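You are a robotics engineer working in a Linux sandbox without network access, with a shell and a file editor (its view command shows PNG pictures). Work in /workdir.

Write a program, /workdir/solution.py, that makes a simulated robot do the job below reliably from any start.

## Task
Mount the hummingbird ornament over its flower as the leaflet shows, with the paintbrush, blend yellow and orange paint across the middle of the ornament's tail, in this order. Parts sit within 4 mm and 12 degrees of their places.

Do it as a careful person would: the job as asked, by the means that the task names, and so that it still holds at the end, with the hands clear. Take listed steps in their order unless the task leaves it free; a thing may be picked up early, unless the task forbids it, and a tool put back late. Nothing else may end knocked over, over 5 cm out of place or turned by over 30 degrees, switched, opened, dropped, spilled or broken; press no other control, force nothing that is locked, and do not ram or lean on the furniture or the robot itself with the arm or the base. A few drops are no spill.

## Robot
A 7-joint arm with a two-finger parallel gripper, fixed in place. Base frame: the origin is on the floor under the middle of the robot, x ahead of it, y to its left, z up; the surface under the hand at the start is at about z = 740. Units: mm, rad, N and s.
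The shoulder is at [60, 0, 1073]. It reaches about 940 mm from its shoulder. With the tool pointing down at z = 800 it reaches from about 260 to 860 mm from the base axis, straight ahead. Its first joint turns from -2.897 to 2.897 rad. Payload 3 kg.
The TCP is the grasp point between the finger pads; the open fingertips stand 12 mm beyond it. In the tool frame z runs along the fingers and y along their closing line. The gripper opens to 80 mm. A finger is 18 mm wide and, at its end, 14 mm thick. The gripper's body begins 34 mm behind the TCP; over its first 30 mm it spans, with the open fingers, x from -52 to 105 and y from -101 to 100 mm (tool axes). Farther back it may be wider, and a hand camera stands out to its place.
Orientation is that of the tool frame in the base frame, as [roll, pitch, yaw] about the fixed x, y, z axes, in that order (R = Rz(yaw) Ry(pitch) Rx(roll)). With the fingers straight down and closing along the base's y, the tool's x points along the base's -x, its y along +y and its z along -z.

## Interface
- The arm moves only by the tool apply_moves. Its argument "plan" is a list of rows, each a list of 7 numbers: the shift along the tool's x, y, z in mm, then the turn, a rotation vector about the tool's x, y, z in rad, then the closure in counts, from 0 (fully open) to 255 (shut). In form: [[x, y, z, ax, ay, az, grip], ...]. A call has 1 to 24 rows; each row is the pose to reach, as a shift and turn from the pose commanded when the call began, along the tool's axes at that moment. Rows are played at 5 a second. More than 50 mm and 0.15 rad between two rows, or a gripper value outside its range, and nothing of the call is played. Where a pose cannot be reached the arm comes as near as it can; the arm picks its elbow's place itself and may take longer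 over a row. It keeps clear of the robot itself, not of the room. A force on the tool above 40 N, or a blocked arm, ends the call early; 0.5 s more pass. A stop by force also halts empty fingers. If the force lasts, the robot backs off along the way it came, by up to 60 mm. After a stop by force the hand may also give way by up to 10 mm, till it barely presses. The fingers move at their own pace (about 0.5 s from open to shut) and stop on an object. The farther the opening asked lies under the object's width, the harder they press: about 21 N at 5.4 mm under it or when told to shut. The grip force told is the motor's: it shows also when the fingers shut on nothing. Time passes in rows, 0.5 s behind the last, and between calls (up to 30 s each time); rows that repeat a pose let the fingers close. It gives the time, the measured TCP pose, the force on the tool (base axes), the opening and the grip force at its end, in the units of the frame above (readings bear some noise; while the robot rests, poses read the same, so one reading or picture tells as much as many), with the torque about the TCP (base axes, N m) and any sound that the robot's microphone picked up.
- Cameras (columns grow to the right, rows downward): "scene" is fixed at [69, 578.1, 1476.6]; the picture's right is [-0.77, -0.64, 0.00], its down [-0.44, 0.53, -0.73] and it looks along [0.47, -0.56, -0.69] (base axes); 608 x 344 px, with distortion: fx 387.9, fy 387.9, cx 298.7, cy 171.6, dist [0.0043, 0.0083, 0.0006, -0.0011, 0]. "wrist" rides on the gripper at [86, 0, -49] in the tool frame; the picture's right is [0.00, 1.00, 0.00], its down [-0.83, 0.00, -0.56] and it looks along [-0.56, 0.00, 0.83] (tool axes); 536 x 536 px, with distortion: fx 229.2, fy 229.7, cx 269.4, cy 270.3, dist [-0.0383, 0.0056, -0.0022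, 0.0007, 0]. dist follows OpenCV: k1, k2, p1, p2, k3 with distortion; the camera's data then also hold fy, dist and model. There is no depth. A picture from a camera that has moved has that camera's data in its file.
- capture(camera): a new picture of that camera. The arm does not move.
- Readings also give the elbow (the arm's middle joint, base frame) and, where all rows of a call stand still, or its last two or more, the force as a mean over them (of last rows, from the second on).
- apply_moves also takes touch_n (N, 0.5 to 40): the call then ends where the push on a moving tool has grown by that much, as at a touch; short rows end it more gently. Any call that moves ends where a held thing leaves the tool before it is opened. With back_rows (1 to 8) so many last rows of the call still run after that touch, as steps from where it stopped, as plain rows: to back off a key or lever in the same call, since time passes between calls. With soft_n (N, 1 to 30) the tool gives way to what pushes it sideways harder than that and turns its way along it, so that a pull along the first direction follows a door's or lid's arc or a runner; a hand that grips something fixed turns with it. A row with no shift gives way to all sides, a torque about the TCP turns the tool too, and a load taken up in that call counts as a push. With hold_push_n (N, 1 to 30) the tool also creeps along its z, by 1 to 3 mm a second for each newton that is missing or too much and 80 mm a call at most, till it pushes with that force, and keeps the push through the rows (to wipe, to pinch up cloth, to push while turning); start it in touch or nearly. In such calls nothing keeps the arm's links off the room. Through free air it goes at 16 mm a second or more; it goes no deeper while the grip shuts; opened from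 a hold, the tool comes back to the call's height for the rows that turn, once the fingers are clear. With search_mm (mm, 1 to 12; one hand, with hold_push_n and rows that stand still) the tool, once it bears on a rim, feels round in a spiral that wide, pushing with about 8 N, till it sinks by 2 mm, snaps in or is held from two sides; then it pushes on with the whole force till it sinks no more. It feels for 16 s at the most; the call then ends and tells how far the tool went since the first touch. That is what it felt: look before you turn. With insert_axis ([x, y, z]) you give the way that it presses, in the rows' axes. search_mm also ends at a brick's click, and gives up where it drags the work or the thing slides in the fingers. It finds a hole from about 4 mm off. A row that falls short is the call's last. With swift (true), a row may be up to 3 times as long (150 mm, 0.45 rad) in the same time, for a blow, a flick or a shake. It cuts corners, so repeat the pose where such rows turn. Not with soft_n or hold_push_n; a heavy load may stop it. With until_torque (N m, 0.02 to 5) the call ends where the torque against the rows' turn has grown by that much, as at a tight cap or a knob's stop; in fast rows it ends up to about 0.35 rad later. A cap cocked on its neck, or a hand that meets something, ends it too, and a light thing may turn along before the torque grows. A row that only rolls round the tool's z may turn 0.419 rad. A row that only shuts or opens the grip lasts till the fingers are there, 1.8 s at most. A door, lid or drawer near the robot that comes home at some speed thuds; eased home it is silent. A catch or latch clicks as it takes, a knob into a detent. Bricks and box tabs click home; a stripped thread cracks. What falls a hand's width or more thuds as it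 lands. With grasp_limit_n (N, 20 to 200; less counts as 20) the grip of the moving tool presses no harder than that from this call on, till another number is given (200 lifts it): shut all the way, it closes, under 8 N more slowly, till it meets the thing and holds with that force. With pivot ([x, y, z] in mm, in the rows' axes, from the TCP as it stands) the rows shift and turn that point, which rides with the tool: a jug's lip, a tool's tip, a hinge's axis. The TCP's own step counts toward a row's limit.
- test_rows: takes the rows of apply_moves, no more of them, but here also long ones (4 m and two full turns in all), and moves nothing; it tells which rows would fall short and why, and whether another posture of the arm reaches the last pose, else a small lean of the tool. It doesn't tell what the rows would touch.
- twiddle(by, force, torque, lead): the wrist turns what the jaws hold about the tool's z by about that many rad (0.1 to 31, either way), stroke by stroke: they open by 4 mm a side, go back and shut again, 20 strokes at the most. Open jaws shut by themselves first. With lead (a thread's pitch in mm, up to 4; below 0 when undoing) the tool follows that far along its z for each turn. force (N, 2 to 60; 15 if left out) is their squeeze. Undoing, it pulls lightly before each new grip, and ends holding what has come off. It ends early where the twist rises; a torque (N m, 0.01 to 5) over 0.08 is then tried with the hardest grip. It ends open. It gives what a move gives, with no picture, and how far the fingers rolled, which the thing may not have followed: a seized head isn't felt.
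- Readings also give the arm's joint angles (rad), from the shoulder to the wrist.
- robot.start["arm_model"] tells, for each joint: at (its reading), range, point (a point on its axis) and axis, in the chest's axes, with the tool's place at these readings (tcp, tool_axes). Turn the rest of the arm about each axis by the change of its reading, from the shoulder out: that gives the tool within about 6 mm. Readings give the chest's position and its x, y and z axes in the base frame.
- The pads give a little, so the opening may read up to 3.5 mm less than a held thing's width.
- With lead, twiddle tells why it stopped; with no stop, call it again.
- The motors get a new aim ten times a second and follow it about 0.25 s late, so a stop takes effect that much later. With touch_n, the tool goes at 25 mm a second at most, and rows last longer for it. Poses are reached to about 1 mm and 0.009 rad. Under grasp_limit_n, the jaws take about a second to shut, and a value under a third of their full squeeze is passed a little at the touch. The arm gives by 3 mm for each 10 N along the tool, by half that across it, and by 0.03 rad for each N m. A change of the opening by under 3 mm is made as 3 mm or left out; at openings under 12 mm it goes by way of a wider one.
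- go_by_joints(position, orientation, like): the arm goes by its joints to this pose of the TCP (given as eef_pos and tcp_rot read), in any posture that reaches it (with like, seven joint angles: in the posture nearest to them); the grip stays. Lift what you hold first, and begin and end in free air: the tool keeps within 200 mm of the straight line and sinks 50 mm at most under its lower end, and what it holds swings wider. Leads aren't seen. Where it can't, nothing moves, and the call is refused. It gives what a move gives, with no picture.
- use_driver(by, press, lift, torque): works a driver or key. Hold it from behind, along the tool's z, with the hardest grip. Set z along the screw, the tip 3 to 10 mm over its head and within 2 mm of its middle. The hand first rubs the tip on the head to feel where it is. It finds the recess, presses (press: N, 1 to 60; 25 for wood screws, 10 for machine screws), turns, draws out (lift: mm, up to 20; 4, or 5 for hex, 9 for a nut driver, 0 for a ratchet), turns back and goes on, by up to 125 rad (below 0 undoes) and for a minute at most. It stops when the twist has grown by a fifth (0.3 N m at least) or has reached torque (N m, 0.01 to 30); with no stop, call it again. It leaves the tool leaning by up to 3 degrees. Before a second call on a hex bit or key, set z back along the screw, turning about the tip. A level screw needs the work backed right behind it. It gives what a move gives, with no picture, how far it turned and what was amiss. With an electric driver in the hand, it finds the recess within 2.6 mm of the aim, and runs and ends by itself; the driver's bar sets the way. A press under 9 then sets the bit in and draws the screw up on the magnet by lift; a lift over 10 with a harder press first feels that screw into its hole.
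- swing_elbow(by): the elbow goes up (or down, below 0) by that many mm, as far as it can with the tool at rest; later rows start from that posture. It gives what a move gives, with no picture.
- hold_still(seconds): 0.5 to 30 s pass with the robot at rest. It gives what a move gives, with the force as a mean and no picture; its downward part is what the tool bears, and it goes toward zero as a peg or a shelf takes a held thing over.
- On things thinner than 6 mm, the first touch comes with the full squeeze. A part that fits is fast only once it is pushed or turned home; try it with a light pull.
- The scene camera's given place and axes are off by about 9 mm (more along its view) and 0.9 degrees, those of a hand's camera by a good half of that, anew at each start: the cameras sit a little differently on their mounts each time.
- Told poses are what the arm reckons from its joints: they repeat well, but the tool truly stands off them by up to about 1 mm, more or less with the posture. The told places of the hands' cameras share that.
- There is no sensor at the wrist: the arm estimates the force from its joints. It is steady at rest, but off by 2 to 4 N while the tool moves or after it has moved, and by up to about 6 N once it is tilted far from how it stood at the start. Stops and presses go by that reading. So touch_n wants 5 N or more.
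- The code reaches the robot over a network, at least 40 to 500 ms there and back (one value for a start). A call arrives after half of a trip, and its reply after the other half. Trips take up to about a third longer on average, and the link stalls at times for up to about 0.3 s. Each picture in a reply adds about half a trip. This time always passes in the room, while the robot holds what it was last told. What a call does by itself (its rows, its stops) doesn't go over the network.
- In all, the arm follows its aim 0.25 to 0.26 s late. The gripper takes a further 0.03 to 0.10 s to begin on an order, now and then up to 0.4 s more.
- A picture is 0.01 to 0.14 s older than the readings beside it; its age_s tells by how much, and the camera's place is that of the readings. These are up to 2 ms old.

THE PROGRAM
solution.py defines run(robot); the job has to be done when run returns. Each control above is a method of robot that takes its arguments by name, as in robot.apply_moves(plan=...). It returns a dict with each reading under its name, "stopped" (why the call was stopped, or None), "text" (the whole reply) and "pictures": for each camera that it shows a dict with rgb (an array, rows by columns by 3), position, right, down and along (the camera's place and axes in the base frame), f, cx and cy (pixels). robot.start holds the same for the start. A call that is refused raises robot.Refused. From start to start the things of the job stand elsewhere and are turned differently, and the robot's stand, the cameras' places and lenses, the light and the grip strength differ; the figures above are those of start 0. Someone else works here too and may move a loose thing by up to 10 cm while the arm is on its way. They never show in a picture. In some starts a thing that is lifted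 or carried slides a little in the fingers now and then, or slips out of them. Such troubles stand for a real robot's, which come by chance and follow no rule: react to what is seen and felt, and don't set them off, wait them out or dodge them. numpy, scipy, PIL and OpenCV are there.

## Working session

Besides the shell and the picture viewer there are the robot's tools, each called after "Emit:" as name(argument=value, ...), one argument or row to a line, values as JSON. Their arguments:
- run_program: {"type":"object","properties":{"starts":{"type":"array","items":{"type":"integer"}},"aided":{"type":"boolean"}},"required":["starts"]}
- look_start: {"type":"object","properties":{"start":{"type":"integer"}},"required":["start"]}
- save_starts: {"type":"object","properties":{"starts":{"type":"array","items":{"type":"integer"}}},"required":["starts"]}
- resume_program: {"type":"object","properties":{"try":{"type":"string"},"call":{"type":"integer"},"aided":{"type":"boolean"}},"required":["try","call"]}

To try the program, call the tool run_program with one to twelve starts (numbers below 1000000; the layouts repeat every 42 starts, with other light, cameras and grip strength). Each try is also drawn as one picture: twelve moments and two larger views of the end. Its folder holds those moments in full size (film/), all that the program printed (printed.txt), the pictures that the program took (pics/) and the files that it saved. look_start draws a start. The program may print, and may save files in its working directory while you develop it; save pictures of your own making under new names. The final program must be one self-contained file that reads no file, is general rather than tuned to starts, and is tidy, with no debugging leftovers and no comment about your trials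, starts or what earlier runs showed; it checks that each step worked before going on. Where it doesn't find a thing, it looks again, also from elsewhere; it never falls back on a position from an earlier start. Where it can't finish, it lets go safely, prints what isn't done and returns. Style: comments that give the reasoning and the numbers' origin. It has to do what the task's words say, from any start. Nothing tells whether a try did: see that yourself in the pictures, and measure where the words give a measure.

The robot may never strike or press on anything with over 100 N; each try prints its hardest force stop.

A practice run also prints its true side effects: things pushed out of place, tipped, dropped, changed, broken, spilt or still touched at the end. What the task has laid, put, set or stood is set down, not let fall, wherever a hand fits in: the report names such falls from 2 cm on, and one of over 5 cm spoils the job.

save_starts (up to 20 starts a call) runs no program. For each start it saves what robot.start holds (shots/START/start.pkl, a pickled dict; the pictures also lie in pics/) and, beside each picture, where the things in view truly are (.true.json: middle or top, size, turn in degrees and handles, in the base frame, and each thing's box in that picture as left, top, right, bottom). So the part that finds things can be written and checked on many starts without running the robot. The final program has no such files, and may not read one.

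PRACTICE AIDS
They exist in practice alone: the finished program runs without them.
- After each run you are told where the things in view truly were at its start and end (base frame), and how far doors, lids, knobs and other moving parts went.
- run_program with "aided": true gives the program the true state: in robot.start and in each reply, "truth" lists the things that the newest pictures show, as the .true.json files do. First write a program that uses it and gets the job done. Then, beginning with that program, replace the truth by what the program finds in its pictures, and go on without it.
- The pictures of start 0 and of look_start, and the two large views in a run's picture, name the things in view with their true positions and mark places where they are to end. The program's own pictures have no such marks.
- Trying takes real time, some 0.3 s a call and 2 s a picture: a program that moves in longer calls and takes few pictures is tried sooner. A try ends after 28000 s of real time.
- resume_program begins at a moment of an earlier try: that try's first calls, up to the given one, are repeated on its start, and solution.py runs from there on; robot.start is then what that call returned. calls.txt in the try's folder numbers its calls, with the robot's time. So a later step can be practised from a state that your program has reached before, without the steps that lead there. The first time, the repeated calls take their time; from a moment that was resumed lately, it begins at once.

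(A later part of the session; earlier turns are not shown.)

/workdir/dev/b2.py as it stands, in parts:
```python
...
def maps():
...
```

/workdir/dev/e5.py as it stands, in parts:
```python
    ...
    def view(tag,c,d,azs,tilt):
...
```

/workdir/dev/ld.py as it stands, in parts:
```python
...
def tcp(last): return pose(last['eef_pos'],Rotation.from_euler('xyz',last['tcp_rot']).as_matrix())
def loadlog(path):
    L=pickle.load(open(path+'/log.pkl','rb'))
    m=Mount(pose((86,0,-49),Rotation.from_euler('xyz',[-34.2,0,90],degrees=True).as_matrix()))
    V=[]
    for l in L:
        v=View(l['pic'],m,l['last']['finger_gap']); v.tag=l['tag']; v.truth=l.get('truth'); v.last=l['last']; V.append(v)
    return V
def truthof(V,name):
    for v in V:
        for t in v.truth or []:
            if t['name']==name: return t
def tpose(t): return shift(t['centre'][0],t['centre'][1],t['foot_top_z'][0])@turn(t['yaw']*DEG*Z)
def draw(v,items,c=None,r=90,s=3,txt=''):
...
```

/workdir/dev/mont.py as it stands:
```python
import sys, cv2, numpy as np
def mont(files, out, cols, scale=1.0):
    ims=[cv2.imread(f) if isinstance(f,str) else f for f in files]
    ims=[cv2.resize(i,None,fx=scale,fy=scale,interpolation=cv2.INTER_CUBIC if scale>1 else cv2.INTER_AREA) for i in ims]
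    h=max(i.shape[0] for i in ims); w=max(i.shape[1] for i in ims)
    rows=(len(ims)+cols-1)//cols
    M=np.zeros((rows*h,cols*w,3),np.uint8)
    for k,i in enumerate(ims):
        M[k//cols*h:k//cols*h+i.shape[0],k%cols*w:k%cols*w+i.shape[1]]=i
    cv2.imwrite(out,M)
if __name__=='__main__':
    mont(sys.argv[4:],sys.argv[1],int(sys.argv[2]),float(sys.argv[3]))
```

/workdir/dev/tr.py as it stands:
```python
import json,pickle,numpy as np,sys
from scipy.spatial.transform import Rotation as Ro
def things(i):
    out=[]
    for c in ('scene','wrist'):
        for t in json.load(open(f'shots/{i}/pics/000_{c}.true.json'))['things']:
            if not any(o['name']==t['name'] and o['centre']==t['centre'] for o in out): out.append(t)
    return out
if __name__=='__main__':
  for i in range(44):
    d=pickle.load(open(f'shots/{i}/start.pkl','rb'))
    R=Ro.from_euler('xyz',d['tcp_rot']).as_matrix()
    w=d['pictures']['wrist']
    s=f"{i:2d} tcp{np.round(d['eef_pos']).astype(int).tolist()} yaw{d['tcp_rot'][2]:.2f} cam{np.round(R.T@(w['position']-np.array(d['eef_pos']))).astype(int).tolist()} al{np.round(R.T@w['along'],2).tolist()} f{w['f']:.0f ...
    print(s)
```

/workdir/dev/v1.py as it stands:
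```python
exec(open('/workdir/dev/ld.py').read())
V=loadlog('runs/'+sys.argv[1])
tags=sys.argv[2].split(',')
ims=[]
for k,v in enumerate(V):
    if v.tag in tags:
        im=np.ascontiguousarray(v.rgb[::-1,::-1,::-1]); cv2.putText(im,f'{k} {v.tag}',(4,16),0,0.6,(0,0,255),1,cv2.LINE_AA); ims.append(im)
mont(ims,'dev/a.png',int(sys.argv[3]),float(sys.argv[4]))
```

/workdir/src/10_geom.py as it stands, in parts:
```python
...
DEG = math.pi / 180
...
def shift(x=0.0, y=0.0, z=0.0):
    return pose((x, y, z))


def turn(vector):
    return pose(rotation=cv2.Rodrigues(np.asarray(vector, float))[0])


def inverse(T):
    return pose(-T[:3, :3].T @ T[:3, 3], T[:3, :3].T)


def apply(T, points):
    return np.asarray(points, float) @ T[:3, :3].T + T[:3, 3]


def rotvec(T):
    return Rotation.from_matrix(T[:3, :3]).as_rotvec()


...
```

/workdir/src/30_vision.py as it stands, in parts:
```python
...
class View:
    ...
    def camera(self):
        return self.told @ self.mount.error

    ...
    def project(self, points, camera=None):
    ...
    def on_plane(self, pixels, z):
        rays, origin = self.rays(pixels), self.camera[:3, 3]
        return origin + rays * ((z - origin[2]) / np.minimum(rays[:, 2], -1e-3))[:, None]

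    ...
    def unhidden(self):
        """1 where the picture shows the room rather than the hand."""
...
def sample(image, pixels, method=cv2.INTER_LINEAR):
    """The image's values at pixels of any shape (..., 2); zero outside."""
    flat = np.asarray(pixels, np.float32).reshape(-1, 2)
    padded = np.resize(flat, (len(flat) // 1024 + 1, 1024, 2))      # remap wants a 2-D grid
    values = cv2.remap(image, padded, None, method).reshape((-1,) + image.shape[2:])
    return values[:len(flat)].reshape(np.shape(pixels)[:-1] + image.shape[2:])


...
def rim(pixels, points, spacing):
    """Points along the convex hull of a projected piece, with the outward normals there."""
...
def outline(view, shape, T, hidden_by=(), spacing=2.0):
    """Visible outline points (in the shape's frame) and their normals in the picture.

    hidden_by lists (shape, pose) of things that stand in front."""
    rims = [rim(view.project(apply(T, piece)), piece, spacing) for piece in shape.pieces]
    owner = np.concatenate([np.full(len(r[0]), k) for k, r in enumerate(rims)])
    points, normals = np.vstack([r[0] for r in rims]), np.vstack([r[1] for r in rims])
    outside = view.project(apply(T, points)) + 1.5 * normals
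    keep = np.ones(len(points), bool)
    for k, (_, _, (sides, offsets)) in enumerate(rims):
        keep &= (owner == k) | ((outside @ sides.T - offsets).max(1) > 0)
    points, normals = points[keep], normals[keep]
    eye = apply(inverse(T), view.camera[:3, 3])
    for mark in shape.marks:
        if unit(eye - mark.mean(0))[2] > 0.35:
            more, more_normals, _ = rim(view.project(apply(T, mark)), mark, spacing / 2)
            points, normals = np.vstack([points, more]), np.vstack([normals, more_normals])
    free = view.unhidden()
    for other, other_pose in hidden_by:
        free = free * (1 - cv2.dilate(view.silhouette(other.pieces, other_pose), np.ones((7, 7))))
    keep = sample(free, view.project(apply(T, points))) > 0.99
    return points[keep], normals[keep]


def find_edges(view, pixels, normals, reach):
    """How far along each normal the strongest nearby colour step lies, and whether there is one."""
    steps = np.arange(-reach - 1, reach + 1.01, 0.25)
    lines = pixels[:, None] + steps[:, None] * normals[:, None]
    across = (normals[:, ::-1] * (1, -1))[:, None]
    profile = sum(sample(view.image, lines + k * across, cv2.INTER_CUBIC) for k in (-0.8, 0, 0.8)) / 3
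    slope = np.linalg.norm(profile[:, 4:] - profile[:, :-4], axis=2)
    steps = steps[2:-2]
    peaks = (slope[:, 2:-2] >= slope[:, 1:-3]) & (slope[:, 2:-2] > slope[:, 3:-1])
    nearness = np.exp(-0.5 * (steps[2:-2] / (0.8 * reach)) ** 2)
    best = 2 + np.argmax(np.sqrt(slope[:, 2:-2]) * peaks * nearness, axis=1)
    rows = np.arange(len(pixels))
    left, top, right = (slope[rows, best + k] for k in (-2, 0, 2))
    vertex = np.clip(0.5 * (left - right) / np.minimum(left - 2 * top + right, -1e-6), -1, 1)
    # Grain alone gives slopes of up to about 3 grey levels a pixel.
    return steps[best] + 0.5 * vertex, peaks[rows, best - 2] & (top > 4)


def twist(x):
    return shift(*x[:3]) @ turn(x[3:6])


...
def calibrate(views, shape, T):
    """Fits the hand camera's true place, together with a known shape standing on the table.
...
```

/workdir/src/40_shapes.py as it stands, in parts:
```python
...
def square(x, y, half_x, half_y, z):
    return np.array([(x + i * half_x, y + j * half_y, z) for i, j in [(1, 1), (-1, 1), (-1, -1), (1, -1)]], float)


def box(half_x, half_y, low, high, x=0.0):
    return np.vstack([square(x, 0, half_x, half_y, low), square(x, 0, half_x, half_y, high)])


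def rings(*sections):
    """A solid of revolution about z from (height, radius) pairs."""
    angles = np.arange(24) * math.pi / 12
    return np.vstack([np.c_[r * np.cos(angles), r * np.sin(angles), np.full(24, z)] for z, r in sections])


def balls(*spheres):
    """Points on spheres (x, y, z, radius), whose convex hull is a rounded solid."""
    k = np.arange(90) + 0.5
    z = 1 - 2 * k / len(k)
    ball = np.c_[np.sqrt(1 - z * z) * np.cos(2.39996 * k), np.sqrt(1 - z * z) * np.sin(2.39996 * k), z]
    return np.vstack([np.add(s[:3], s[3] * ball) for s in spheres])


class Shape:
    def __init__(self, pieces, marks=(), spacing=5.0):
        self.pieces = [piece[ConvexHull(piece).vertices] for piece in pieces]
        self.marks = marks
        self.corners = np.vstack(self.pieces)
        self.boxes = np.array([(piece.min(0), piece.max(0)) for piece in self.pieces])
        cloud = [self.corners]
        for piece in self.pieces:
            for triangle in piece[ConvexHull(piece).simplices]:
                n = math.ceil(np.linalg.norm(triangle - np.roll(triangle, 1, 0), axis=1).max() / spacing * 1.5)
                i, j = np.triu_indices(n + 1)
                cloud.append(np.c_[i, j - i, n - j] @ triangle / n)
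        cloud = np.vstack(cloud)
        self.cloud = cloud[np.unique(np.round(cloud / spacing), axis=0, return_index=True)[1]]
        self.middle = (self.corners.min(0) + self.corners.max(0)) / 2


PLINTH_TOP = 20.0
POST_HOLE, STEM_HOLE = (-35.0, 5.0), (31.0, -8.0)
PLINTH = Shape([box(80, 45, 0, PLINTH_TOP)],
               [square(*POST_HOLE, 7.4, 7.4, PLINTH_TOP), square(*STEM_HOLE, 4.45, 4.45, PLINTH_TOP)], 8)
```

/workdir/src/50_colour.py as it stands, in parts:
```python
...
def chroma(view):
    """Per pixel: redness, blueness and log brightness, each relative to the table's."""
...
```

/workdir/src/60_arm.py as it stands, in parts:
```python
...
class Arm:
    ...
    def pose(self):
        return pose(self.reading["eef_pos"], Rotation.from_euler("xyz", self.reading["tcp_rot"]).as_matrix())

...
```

View /workdir/dev/a.png

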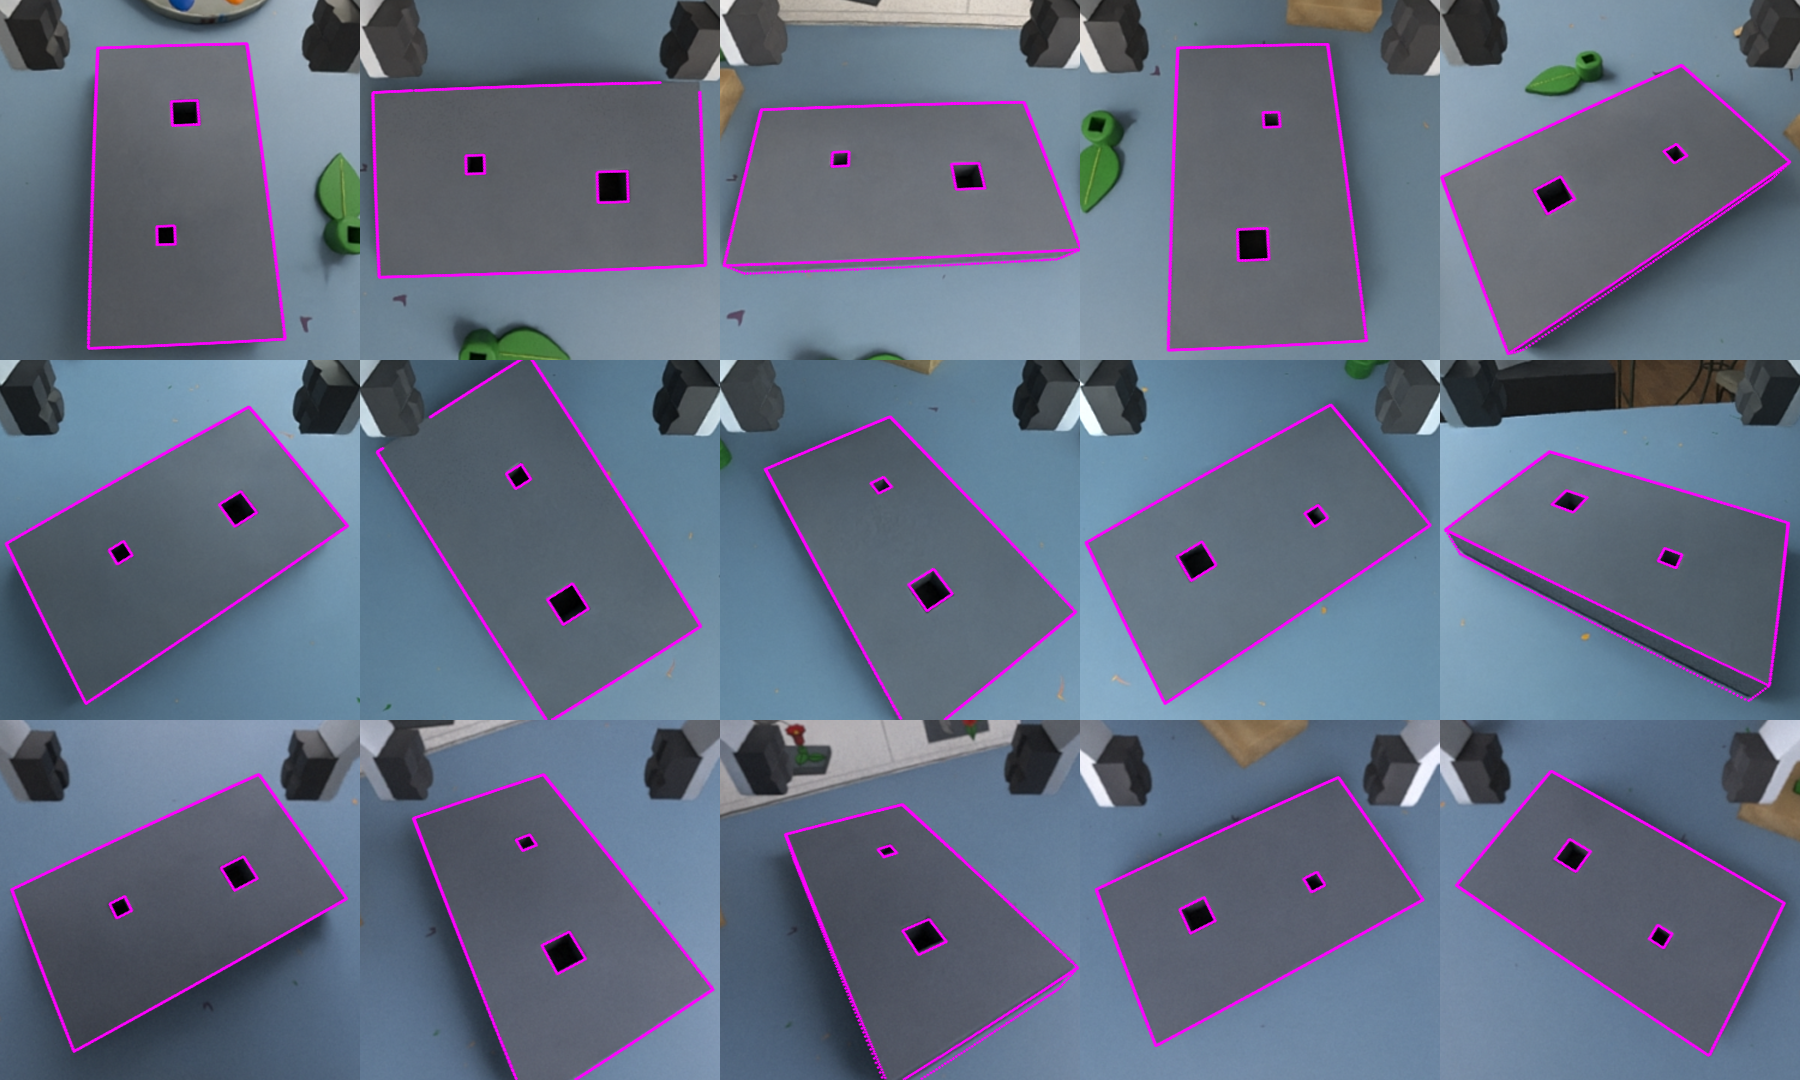

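```bash
cd /workdir && python3 - <<'E'
import re
s=open('src/30_vision.py').read()
old=s[s.index('    free = view.unhidden()\n    for other'):s.index('def find_edges')]
new='''    placed = apply(T, points)
    keep = sample(view.unhidden(), view.project(placed)) > 0.99
    for other, other_pose in hidden_by:
        keep &= ~other.hides(other_pose, view.camera[:3, 3], placed)
    return points[keep], normals[keep]


'''
s=s.replace(old,new)
s=s.replace("hidden_by lists (shape, pose) of things that stand in front.","hidden_by lists (shape, pose) of the other things, which may stand in front.")
open('src/30_vision.py','w').write(s)
s=open('src/40_shapes.py').read()
s=s.replace('''        self.middle = (self.corners.min(0) + self.corners.max(0)) / 2
''','''        self.middle = (self.corners.min(0) + self.corners.max(0)) / 2
        self.radius = np.linalg.norm(self.corners - self.middle, axis=1).max()
        self.planes = [ConvexHull(piece).equations for piece in self.pieces]

    def hides(self, T, eye, points):
        """Which lines of sight from the eye to the points pass through the shape, or graze it."""
        eye, sight = apply(inverse(T), eye), (points - eye) @ T[:3, :3]
        length = np.linalg.norm(sight, axis=1)
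        hidden = np.zeros(len(points), bool)
        if (np.linalg.norm(np.cross(sight, self.middle - eye), axis=1) > (self.radius + 2) * length).all():
            return hidden
        for planes in self.planes:
            rate = sight @ planes[:, :3].T + 1e-9
            crossing = (1.0 - planes[:, :3] @ eye - planes[:, 3]) / rate
            entry = np.where(rate < 0, crossing, 0).max(1)
            # The last 3 mm do not count, so that a thing is not hidden by what it stands on.
            hidden |= entry < np.minimum(np.where(rate > 0, crossing, 1).min(1), 1 - 3 / length)
        return hidden
''')
s=s.replace("square(*STEM_HOLE, 4.45, 4.45, PLINTH_TOP)], 8)","square(*STEM_HOLE, 4.45, 4.45, PLINTH_TOP),\n                square(0, 0, 80, 45, PLINTH_TOP)], 8)")
open('src/40_shapes.py','w').write(s)
E
cat >> dev/ld.py <<'E'
def calrun(run,verbose=True):
    V=loadlog('runs/'+run); m=V[0].mount
    S=np.array([inverse(tcp(v.last))@v.told for v in V]); m.told=pose(S[:,:3,3].mean(0),Rotation.from_matrix(S[:,:3,:3]).mean().as_matrix())
    T0=tpose(truthof(V,'slate plinth'))
    P=[v for v in V if v.tag=='plinth']+[v for v in V if v.tag=='survey' and (sample(v.unhidden(),v.project(apply(T0,PLINTH.corners)))>0.9).all()]
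    T,s=calibrate(P,PLINTH,T0); m.calibrated=True
    if verbose: print(run,len(P),round(s,2),m.error[:3,3],rotvec(m.error)/DEG,(inverse(T0)@T)[:3,3],rotvec(inverse(T0)@T)/DEG)
    return V
def shapefit(make,p0,groups,spread,reaches=(5,4,4,3,3,2,2,2),prior=3.0,pervw=0.3):
    """make(p)->(pieces,marks); groups: list of [views,T]"""
    p=np.array(p0,float); NP=len(p); spread=np.array(spread,float)
    def flat(p):
        pc,mk=make(p); return [np.asarray(a,float) for a in list(pc)+list(mk)],len(pc)
    allv=[(v,g) for g,(vs,_) in enumerate(groups) for v in vs]; Ts=[T for _,T in groups]; E=np.zeros((len(allv),3))
    for reach in reaches:
        base,npc=flat(p); D=[flat(p+1e-3*e)[0] for e in np.eye(NP)]
        MS=[np.concatenate([b[:,:,None]]+[((d[k]-b)/1e-3)[:,:,None] for d in D],2) for k,b in enumerate(base)]
        n=NP+6*len(groups)+3*len(allv); H=np.zeros((n,n)); gr=np.zeros(n); R=[]
        for k,(v,g) in enumerate(allv):
            T=shift(*E[k])@Ts[g]
            rims=[rim(v.project(apply(T,m[:,:,0])),m.reshape(len(m),-1),1.5) for m in MS]
            own=np.concatenate([np.full(len(r[0]),j) for j,r in enumerate(rims)]); M=np.vstack([r[0] for r in rims]).reshape(-1,3,NP+1); N=np.vstack([r[1] for r in rims])
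            px=v.project(apply(T,M[:,:,0])); o=px+1.5*N; keep=sample(v.unhidden(),px)>0.99
            for j,(_,_,(s,f)) in enumerate(rims[:npc]): keep&=(own==j)|(own>=npc)|((o@s.T-f).max(1)>0)
            M,N,px=M[keep],N[keep],px[keep]; off,ok=find_edges(v,px,N,reach); M,N,px,off=M[ok],N[ok],px[ok],off[ok]
            P=M[:,:,0]; J3=np.stack([((v.project(apply(T,P+1e-3*e))-px)*N).sum(1)/1e-3 for e in np.eye(3)],1)
            J=np.zeros((len(P),n)); J[:,:NP]=np.einsum('ni,nij->nj',J3,M[:,:,1:]); J[:,NP+6*g:NP+6*g+6]=np.c_[J3,np.cross(P,J3)]
            o=NP+6*len(groups)+3*k; J[:,o:o+3]=J3@T[:3,:3].T
            w=1/(1+(off/(0.25*reach))**2); H+=(J.T*w)@J; gr+=(J.T*w)@off; R.append(off)
        pr=np.r_[np.full(NP,1/prior**2),np.tile(1/np.maximum(spread,1e-5)**2,len(groups)),np.full(3*len(allv),1/pervw**2*4)]
        cur=np.r_[p-p0,np.zeros(6*len(groups)),E.ravel()]
        d=np.linalg.solve(H+np.diag(pr),gr-pr*cur); p+=d[:NP]
        for g in range(len(groups)): Ts[g]=Ts[g]@twist(d[NP+6*g:])
        E+=d[NP+6*len(groups):].reshape(-1,3); R=np.concatenate(R)
    print('resid',round(np.median(abs(R)),2),round((abs(R)<1).mean(),2),'p',np.round(p,1).tolist())
    sh=Shape(*make(p)); return p,sh,Ts,[(v,shift(*E[k])@Ts[g]) for k,(v,g) in enumerate(allv)]
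E
cat > dev/m1.py <<'E'
exec(open('/workdir/dev/ld.py').read())
R=[calrun(r) for r in ('009_start3','009_start13','009_start24')]
def nearest(V,tag,name):
    v=[v for v in V if v.tag==tag][0]; c=v.on_plane([v.centre],750)[0]
    return min([t for t in v.truth if t['name']==name],key=lambda t:np.linalg.norm(t['centre']-c))
ims=[]
def leaf(p):
    r0,r1,h1,hole,t,tip=p[:6]; xs=[8,11,15,20,25,31,37,43]; w=p[6:]
    blade=np.array([(x,s*y,z) for x,y in zip(xs,w) for s in(1,-1) for z in(0,t)]+[(tip,0,0),(tip,0,t)])
    return [rings((0,r0),(h1,r0),(13,r1)),blade],[square(0,0,hole,hole,13)]
G=[[[v for v in V if v.tag=='leaf'],tpose(nearest(V,'leaf','clay leaf'))@shift(-19.5)] for V in R]
p,sh,Ts,L=shapefit(leaf,[9.5,8.5,12,4.5,3,48.5,4,9,12.5,14.5,14,12,8.5,4],G,(1,1,0,0,0,.05))
for T,g in zip(Ts,G): print((inverse(g[1])@T)[:3,3],rotvec(inverse(g[1])@T)/DEG)
ims+=[draw(v,[(sh,T)],r=60,s=2.5) for v,T in L]
def flower(p):
    rf,hf,rt,zt,rv,zv,rs,zs,rb,zc,rc=p
    pet=np.array([(rt,0,zt),(rs*math.cos(.15),rs*math.sin(.15),zs),(rs*math.cos(.15),-rs*math.sin(.15),zs),(rv*math.cos(math.pi/8),rv*math.sin(math.pi/8),zv),(rv*math.cos(math.pi/8),-rv*math.sin(math.pi/8),zv),(rb,0,hf),(rb*math.cos(math.pi/8),rb*math.sin(math.pi/8),hf),(rb*math.cos(math.pi/8),-rb*math.sin(math.pi/8),hf),(0,0,hf),(0,0,hf+3)])
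    return [rings((0,rf),(hf,rf))]+[apply(turn((k+.5)*math.pi/4*Z),pet) for k in range(8)],[balls((0,0,zc,rc))]
G=[[[v for v in V if v.tag=='flower'],tpose(nearest(V,'flower','clay flower'))] for V in R]
p,sh,Ts,L=shapefit(flower,[10,16,23,29.5,19.5,28,22,29,10,22,4.5],G,(1,1,0,0,0,.1))
for T,g in zip(Ts,G): print((inverse(g[1])@T)[:3,3],rotvec(inverse(g[1])@T)/DEG)
ims+=[draw(v,[(sh,T)],r=60,s=2.5) for v,T in L]
def post(p): return [box(p[0],p[0],14,p[1])],[square(0,0,p[2],p[2],p[1]),square(0,0,p[0],p[0],p[1])]
G=[[[v for v in V if v.tag=='post'],tpose(nearest(V,'post','oak post'))] for V in R]
p,sh,Ts,L=shapefit(post,[7,90,3],G,(1,1,0,.02,.02,.05))
for T,g in zip(Ts,G): print((inverse(g[1])@T)[:3,3],rotvec(inverse(g[1])@T)/DEG)
ims+=[draw(v,[(sh,T)],r=60,s=2.5,c=v.project(apply(T,(0,0,60)))) for v,T in L]
mont(ims,'dev/a.png',6,1)
E
python3 dev/m1.py
```

```text
009_start3 10 0.94 [ 6.31 -1.16  7.55] [ 0.19 -0.27 -0.09] [-0.58  0.1  -0.25] [ 0.    0.   -0.19]
009_start13 8 0.95 [ 1.62 -1.57  5.38] [0.46 0.23 0.13] [-0.88 -0.26  0.03] [0.   0.   0.34]
009_start24 8 0.9 [-0.35 -1.17 -1.17] [ 0.35 -0.12  0.06] [ 0.71  0.09 -0.55] [0.   0.   0.48]
resid 0.21 0.94 p [10.1, 8.5, 11.6, 4.4, 3.3, 50.2, 3.9, 8.7, 11.9, 13.8, 14.3, 12.8, 9.9, 4.0]
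[-1.05 -0.31 -0.  ] [0.   0.   0.57]
[-1.94 -1.2  -0.  ] [ 0.   -0.    0.16]
[-1.73  0.67  0.  ] [-0.    0.    0.61]
resid 0.56 0.67 p [10.7, 14.1, 20.8, 27.9, 23.0, 29.8, 21.0, 30.3, 12.9, 23.8, 4.9]
[0.27 1.01 0.  ] [ 0.   -0.    0.64]
[ 0.59 -0.91  0.  ] [ 0.   -0.    0.24]
[-0.43 -1.51  0.  ] [-0.   0.  -0.4]
resid 0.2 0.92 p [6.8, 90.0, 2.9]
[ 0.96 -1.98  0.  ] [-1.52 -0.34 -1.74]
[ 1.91 -2.04  0.02] [-1.58 -0.88 -0.23]
[-0.37 -0.74  0.01] [-1.48  0.58 -1.5 ]
```

View /workdir/dev/a.png

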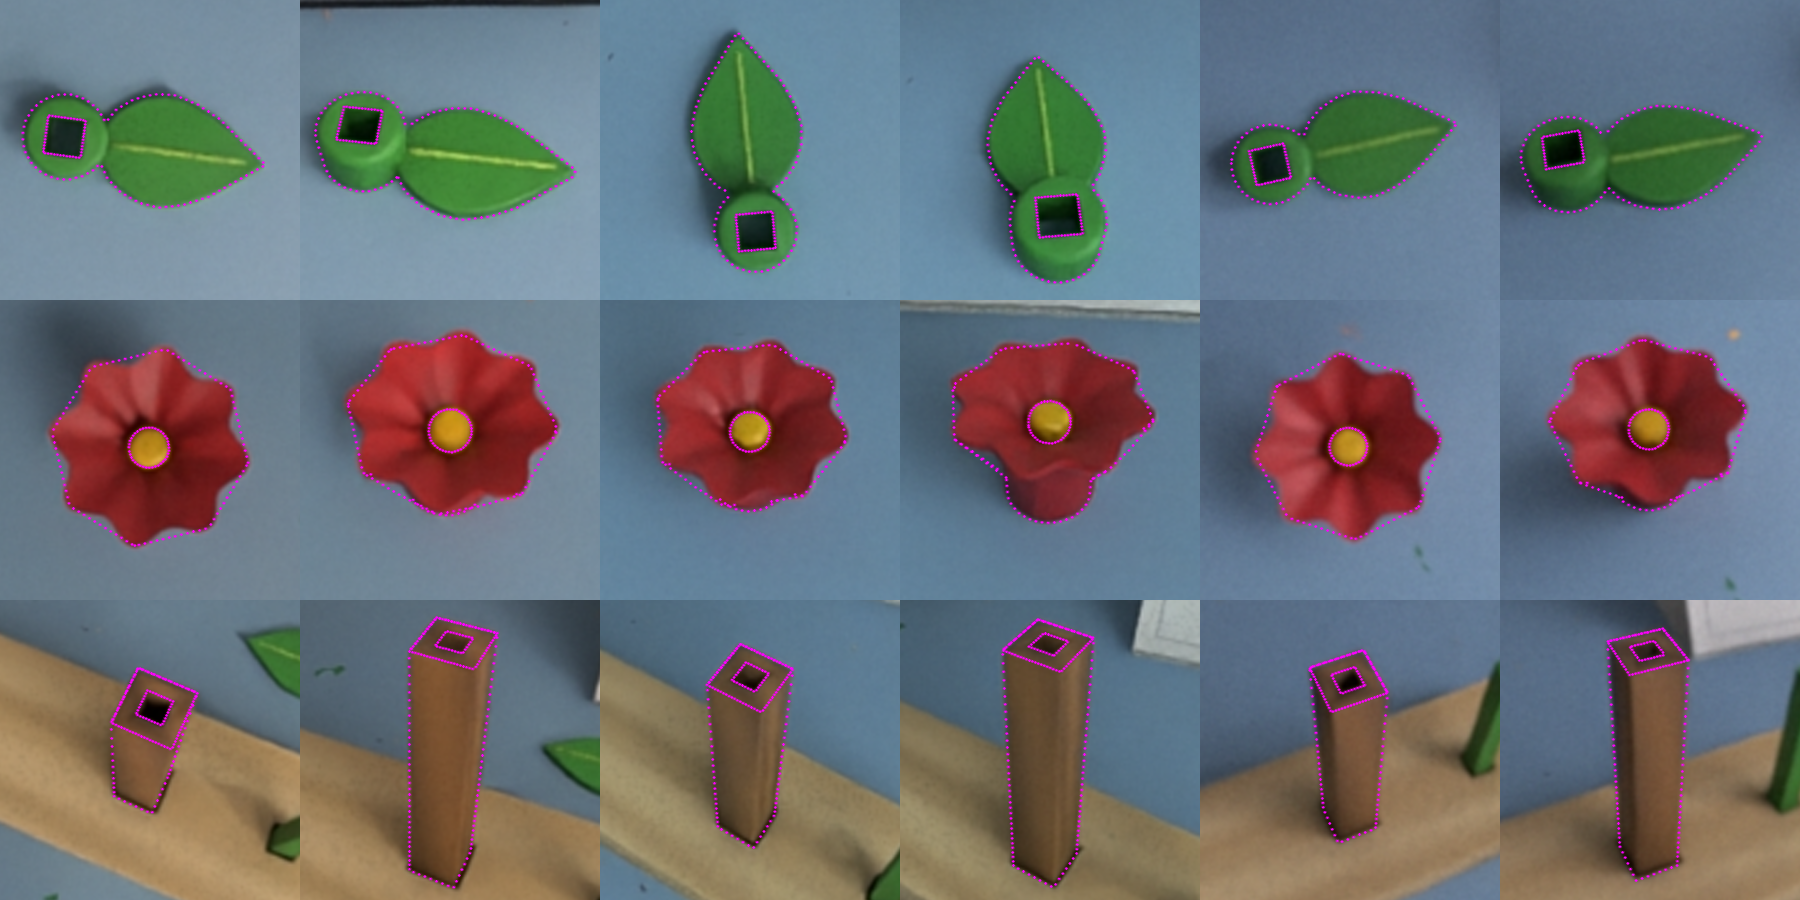

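```bash
cd /workdir && cat > dev/m2.py <<'E'
exec(open('/workdir/dev/m1.py').read().split('ims=[]')[0])
ims=[]
def flower(p):
    rf,hf,rt,zt,rv,zv,rs,zs,rb,zc,rc=p
    pet=np.array([(rt,0,zt),(rs*math.cos(.12),rs*math.sin(.12),zs),(rs*math.cos(.12),-rs*math.sin(.12),zs),(rv*math.cos(math.pi/8),rv*math.sin(math.pi/8),zv),(rv*math.cos(math.pi/8),-rv*math.sin(math.pi/8),zv),(rb,0,hf),(rb*math.cos(math.pi/8),rb*math.sin(math.pi/8),hf),(rb*math.cos(math.pi/8),-rb*math.sin(math.pi/8),hf),(0,0,hf),(0,0,hf+3)])
    return [rings((0,rf),(hf,rf))]+[apply(turn((k)*math.pi/4*Z),pet) for k in range(8)],[balls((0,0,zc,rc))]
G=[[[v for v in V if v.tag=='flower'],tpose(nearest(V,'flower','clay flower'))] for V in R]
p,sh,Ts,L=shapefit(flower,[10,14,23,29.5,19.5,28,22,29,11,23,4.8],G,(1,1,0,0,0,.1))
for T,g in zip(Ts,G): print((inverse(g[1])@T)[:3,3],rotvec(inverse(g[1])@T)/DEG)
ims+=[draw(v,[(sh,T)],r=60,s=2.5) for v,T in L]
def block(p): return [box(p[0],p[1],0,p[2])],[square(0,0,p[0],p[1],p[2]),square(p[3],0,p[4],p[4],p[2]),square(p[5],0,7.5,7.5,p[2]),square(p[6],0,4.5,4.5,p[2])]
G=[]
for V in R:
    T=shift(z=-4)@tpose(nearest(V,'post','oak post'))@shift(-25)
    G.append([[v for v in V if v.tag=='post' or (v.tag in('survey','bird') and (sample(v.unhidden(),v.project(apply(T,box(100,30,0,18))))>.9).all())],T])
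p,sh,Ts,L=shapefit(block,[100,30,18,-55,3,25,75],G,(1,1,0,0,0,.02))
for T,g in zip(Ts,G): print((inverse(g[1])@T)[:3,3],rotvec(inverse(g[1])@T)/DEG)
ims+=[draw(v,[(sh,T)],r=150,s=1) for v,T in L if v.tag=='post']
def brush(p):
    xs=[p[0],-60,-30,0,20,42]; a=np.arange(12)*math.pi/6
    ring=lambda x,ry,rz: np.c_[np.full(12,x),ry*np.cos(a),rz*np.sin(a)]
    return [np.vstack([ring(x,r,r) for x,r in zip(xs,p[1:7])]),np.vstack([ring(42,p[7],p[7]),ring(p[8],p[9],p[10]),ring(76,p[11],p[12])])],[]
G=[]
for V in R:
    t=nearest(V,'brush','paintbrush'); print(t)
    G.append([[v for v in V if v.tag=='brush'],shift(*t['centre'])@turn(t['yaw']*DEG*Z)])
p,sh,Ts,L=shapefit(brush,[-89.5,2,3.7,4.7,5,4.8,4.2,4,89.5,4,1.5,4,2],G,(1,1,1,0,.03,.03))
for T,g in zip(Ts,G): print((inverse(g[1])@T)[:3,3],rotvec(inverse(g[1])@T)/DEG)
ims+=[draw(v,[(sh,T)],r=150,s=1) for v,T in L]
mont(ims,'dev/a.png',6,1)
E
python3 dev/m2.py
```

```text
009_start3 10 0.94 [ 6.31 -1.16  7.55] [ 0.19 -0.27 -0.09] [-0.58  0.1  -0.25] [ 0.    0.   -0.19]
009_start13 8 0.95 [ 1.62 -1.57  5.38] [0.46 0.23 0.13] [-0.88 -0.26  0.03] [0.   0.   0.34]
009_start24 8 0.9 [-0.35 -1.17 -1.17] [ 0.35 -0.12  0.06] [ 0.71  0.09 -0.55] [0.   0.   0.48]
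resid 0.23 0.94 p [10.9, 14.9, 23.3, 30.9, 18.9, 30.9, 22.3, 30.9, 9.9, 23.7, 4.9]
[ 0.36  0.8  -0.  ] [-0.    0.    0.21]
[ 0.74 -0.84 -0.  ] [ 0.   -0.   -0.32]
[-0.23 -1.62  0.  ] [-0.    0.   -0.47]
resid 0.19 0.92 p [100.1, 30.0, 18.0, -54.7, 2.2, 24.8, 74.4]
[ 1.12 -0.58  0.  ] [ 0.  -0.  -0.1]
[ 0.96 -0.54  0.  ] [-0.   -0.    0.03]
[0.68 1.24 0.  ] [ 0.   0.  -0.2]
{'name': 'paintbrush', 'centre': [599.0, -223.0, 745.0], 'size': [179.0, 10.0, 10.0], 'yaw': -1.0, 'tilt': 2, 'foot_top_z': [737.0, 752.0]}
{'name': 'paintbrush', 'centre': [542.0, -115.0, 745.0], 'size': [179.0, 10.0, 10.0], 'yaw': -79.0, 'tilt': 2, 'foot_top_z': [737.0, 752.0]}
{'name': 'paintbrush', 'centre': [607.0, 523.0, 751.0], 'size': [179.0, 10.0, 10.0], 'yaw': 107.0, 'tilt': 6, 'foot_top_z': [737.0, 764.0]}
resid 0.49 0.75 p [-88.8, 2.1, 4.1, 4.8, 5.0, 5.1, 4.4, 4.4, 91.3, 4.1, 1.8, 3.7, 6.6]
[-1.   -0.89 -1.82] [-0.   -1.97 -0.3 ]
[-0.67  0.83 -1.47] [-0.   -2.27 -0.01]
[ 0.47 -0.44 -1.11] [-0.    0.17  0.87]
```

View /workdir/dev/a.png

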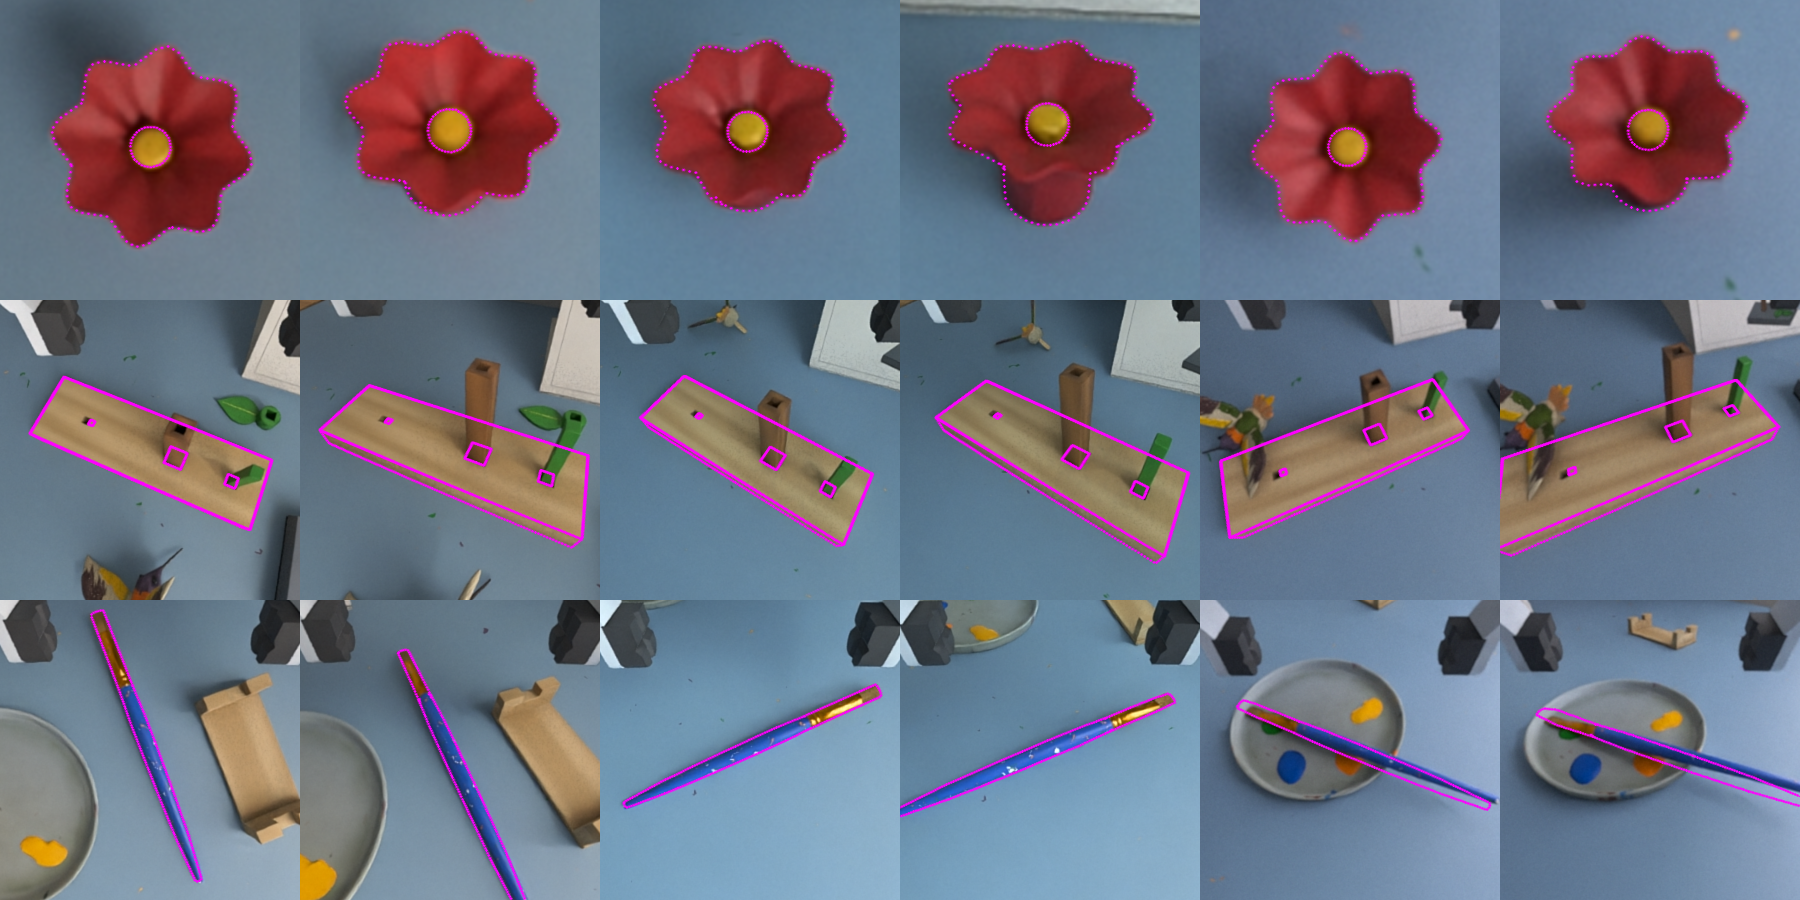

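```bash
cd /workdir && cat > dev/k1.py <<'E'
exec(open('/workdir/dev/m1.py').read().split('ims=[]')[0])
def at(V,name,P,idx=0):
    out=[]
    for v in V:
        if v.tag!='survey': continue
        for t in [t for t in v.truth if t['name']==name][:1]:
            px=v.project(apply(tpose(t),P)); ok=sample(v.unhidden(),px)>.99
            chroma(v); out.append(sample(v.maps['chroma'],px)[ok])
    out=np.vstack(out); return np.percentile(out,[10,50,90],axis=0).T.round(2).tolist()
g=lambda x0,x1,y0,y1,z: np.array([(x,y,z) for x in np.linspace(x0,x1,7) for y in np.linspace(y0,y1,5)])
for V in R:
    chroma(V[0]); print('table',V[0].mount.table_colour)
    for lab,n,P in [('plinth','slate plinth',g(-70,70,15,38,20)),('hole','slate plinth',g(-38,-32,2,8,20)),('block','oak post',g(-110,-20,-24,24,14)),('post','oak post',np.array([(0,0,z) for z in range(30,85,5)])),
       ('stem','flower stem',np.array([(0,0,z) for z in range(25,65,5)])),('leaf','clay leaf',g(-5,15,-7,7,3)),('flower','clay flower',g(8,15,-10,10,28)),('dish','paint dish',rings((3,50),(3,8))),('rest','brush rest',g(-25,25,-12,12,6)),
       ('handle','paintbrush',g(-40,35,-1,1,8)),('ferrule','paintbrush',g(48,85,-1,1,8)),('paper','leaflet',np.array([[u,-96.5+135*v,265*v] for u in np.linspace(-200,200,30) for v in np.linspace(0.03,.9,25)]))]:
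        print('  ',lab.ljust(8),at(V,n,P))
ims=[]
for V,k in zip(R,(7,4,3)):
    v=V[k]; a,b,l=chroma(v)
    ims.append(v.rgb[::-1,::-1,::-1]); ims.append(np.clip(np.dstack([128+b*250,128+0*l,128+a*250]),0,255).astype(np.uint8)[::-1,::-1])
mont(ims,'dev/a.png',2,1)
E
python3 dev/k1.py
```

```text
009_start3 10 0.94 [ 6.31 -1.16  7.55] [ 0.19 -0.27 -0.09] [-0.58  0.1  -0.25] [ 0.    0.   -0.19]
009_start13 8 0.95 [ 1.62 -1.57  5.38] [0.46 0.23 0.13] [-0.88 -0.26  0.03] [0.   0.   0.34]
009_start24 8 0.9 [-0.35 -1.17 -1.17] [ 0.35 -0.12  0.06] [ 0.71  0.09 -0.55] [0.   0.   0.48]
table [-0.15  0.1   5.09]
   plinth   [[0.13, 0.13, 0.14], [-0.06, -0.06, -0.05], [-0.36, -0.24, -0.09]]
   hole     [[0.11, 0.14, 0.2], [-0.11, -0.06, -0.04], [-2.32, -1.85, -1.12]]
   block    [[0.35, 0.36, 0.38], [-0.47, -0.44, -0.42], [-0.19, 0.03, 0.15]]
   post     [[0.51, 0.52, 0.54], [-0.6, -0.56, -0.48], [-0.9, -0.55, -0.34]]
   stem     [[-0.45, -0.35, -0.1], [-0.98, -0.93, -0.78], [-0.66, -0.16, -0.01]]
   leaf     [[-0.45, -0.39, -0.33], [-0.97, -0.87, -0.77], [-0.34, -0.18, -0.07]]
   flower   [[1.29, 1.37, 1.43], [-0.22, -0.14, -0.11], [-1.4, -1.24, -1.06]]
   dish     [[0.13, 0.16, 0.17], [-0.24, -0.17, -0.14], [-0.19, -0.09, 0.04]]
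   rest     [[0.35, 0.37, 0.38], [-0.48, -0.45, -0.41], [-0.08, 0.03, 0.14]]
   handle   [[-0.48, -0.36, -0.21], [0.41, 0.47, 0.52], [-0.88, -0.65, -0.51]]
   ferrule  [[0.42, 0.55, 0.63], [-1.62, -0.88, -0.49], [-0.74, -0.63, -0.47]]
   paper    [[0.17, 0.2, 0.21], [-0.17, -0.15, -0.13], [-0.36, 0.33, 0.46]]
table [-0.24  0.14  5.05]
   plinth   [[0.13, 0.14, 0.15], [-0.07, -0.06, -0.06], [-0.35, -0.21, -0.1]]
   hole     [[0.06, 0.11, 0.17], [-0.09, -0.06, -0.0], [-2.53, -2.08, -1.06]]
   block    [[0.36, 0.38, 0.4], [-0.47, -0.45, -0.43], [-0.27, -0.03, 0.1]]
   post     [[0.49, 0.51, 0.53], [-0.55, -0.53, -0.49], [-0.63, -0.48, -0.34]]
   stem     [[-0.46, -0.33, -0.24], [-0.97, -0.88, -0.81], [-0.41, -0.18, 0.04]]
   leaf     [[-0.49, -0.44, -0.35], [-0.97, -0.93, -0.85], [-0.4, -0.25, -0.11]]
   flower   [[1.18, 1.34, 1.44], [-0.22, -0.15, -0.1], [-1.44, -1.23, -0.98]]
   dish     [[0.13, 0.16, 0.18], [-0.24, -0.18, -0.15], [-0.25, -0.1, 0.03]]
   rest     [[0.37, 0.39, 0.41], [-0.5, -0.47, -0.43], [-0.08, 0.02, 0.12]]
   handle   [[-0.42, -0.22, -0.07], [0.34, 0.42, 0.51], [-0.56, -0.37, -0.14]]
   ferrule  [[0.39, 0.5, 0.68], [-1.96, -0.83, -0.5], [-0.5, -0.1, 0.22]]
   paper    [[0.17, 0.22, 0.22], [-0.18, -0.16, -0.14], [-0.41, 0.31, 0.42]]
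table [-0.16  0.16  4.74]
   plinth   [[0.13, 0.14, 0.15], [-0.07, -0.06, -0.05], [-0.36, -0.26, -0.19]]
   hole     [[0.06, 0.1, 0.15], [-0.04, 0.0, 0.05], [-2.23, -1.66, -1.23]]
   block    [[0.35, 0.37, 0.39], [-0.46, -0.44, -0.41], [-0.29, -0.05, 0.08]]
   post     [[0.49, 0.51, 0.53], [-0.55, -0.52, -0.49], [-0.66, -0.51, -0.44]]
   stem     [[-0.4, -0.26, -0.2], [-0.89, -0.83, -0.71], [-0.37, -0.23, -0.17]]
   leaf     [[-0.49, -0.42, -0.36], [-1.0, -0.91, -0.81], [-0.23, -0.15, -0.07]]
   flower   [[0.98, 1.17, 1.36], [-0.25, -0.13, -0.1], [-1.06, -0.82, -0.51]]
   dish     [[0.0, 0.16, 0.2], [-0.24, -0.15, 0.16], [-0.33, -0.01, 0.09]]Traceback (most recent call last):
  File "/workdir/dev/k1.py", line 16, in <module>
    print('  ',lab.ljust(8),at(V,n,P))
                            ~~^^^^^^^
  File "/workdir/dev/k1.py", line 9, in at
    out=np.vstack(out); return np.percentile(out,[10,50,90],axis=0).T.round(2).tolist()
    return _nx.concatenate(arrs, 0, dtype=dtype, casting=casting)
           ~~~~~~~~~~~~~~~^^^^^^^^^^^^^^^^^^^^^^^^^^^^^^^^^^^^^^^
ValueError: need at least one array to concatenate
```

View /workdir/dev/a.png

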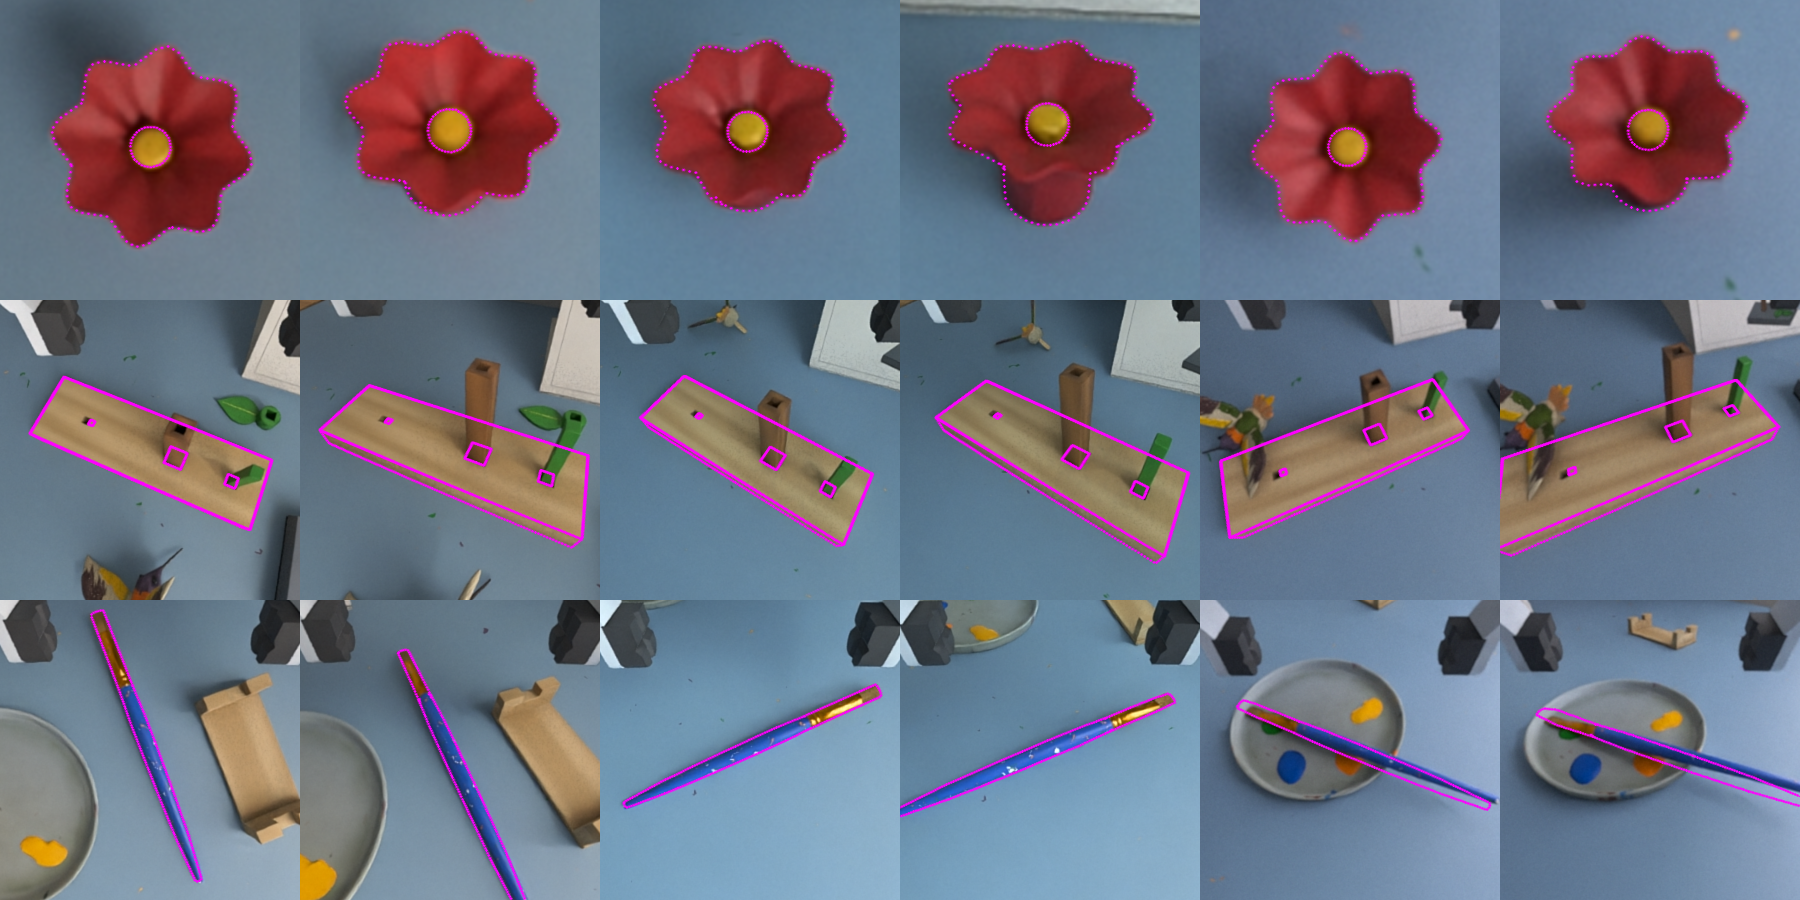

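```bash
cd /workdir && python3 dev/v1.py 009_start24 survey 3 0.9; python3 - <<'E'
import sys; sys.path.insert(0,'dev')
from tr import things
for i in (24,): 
    for t in things(i): print(t['name'],t['centre'],t['yaw'])
E
```

```text
slate plinth [409.0, 685.0, 750.0] 90.0
oak post [236.0, 735.0, 789.0] 11.0
flower stem [286.0, 744.0, 778.0] 11.0
clay leaf [151.0, 558.0, 746.0] -89.0
clay leaf [276.0, 519.0, 746.0] -11.0
clay flower [367.0, 513.0, 755.0] -161.0
hummingbird ornament [126.0, 760.0, 763.0] -160.0
paintbrush [607.0, 523.0, 751.0] 107.0
drying block [212.0, 731.0, 749.0] 11.0
```

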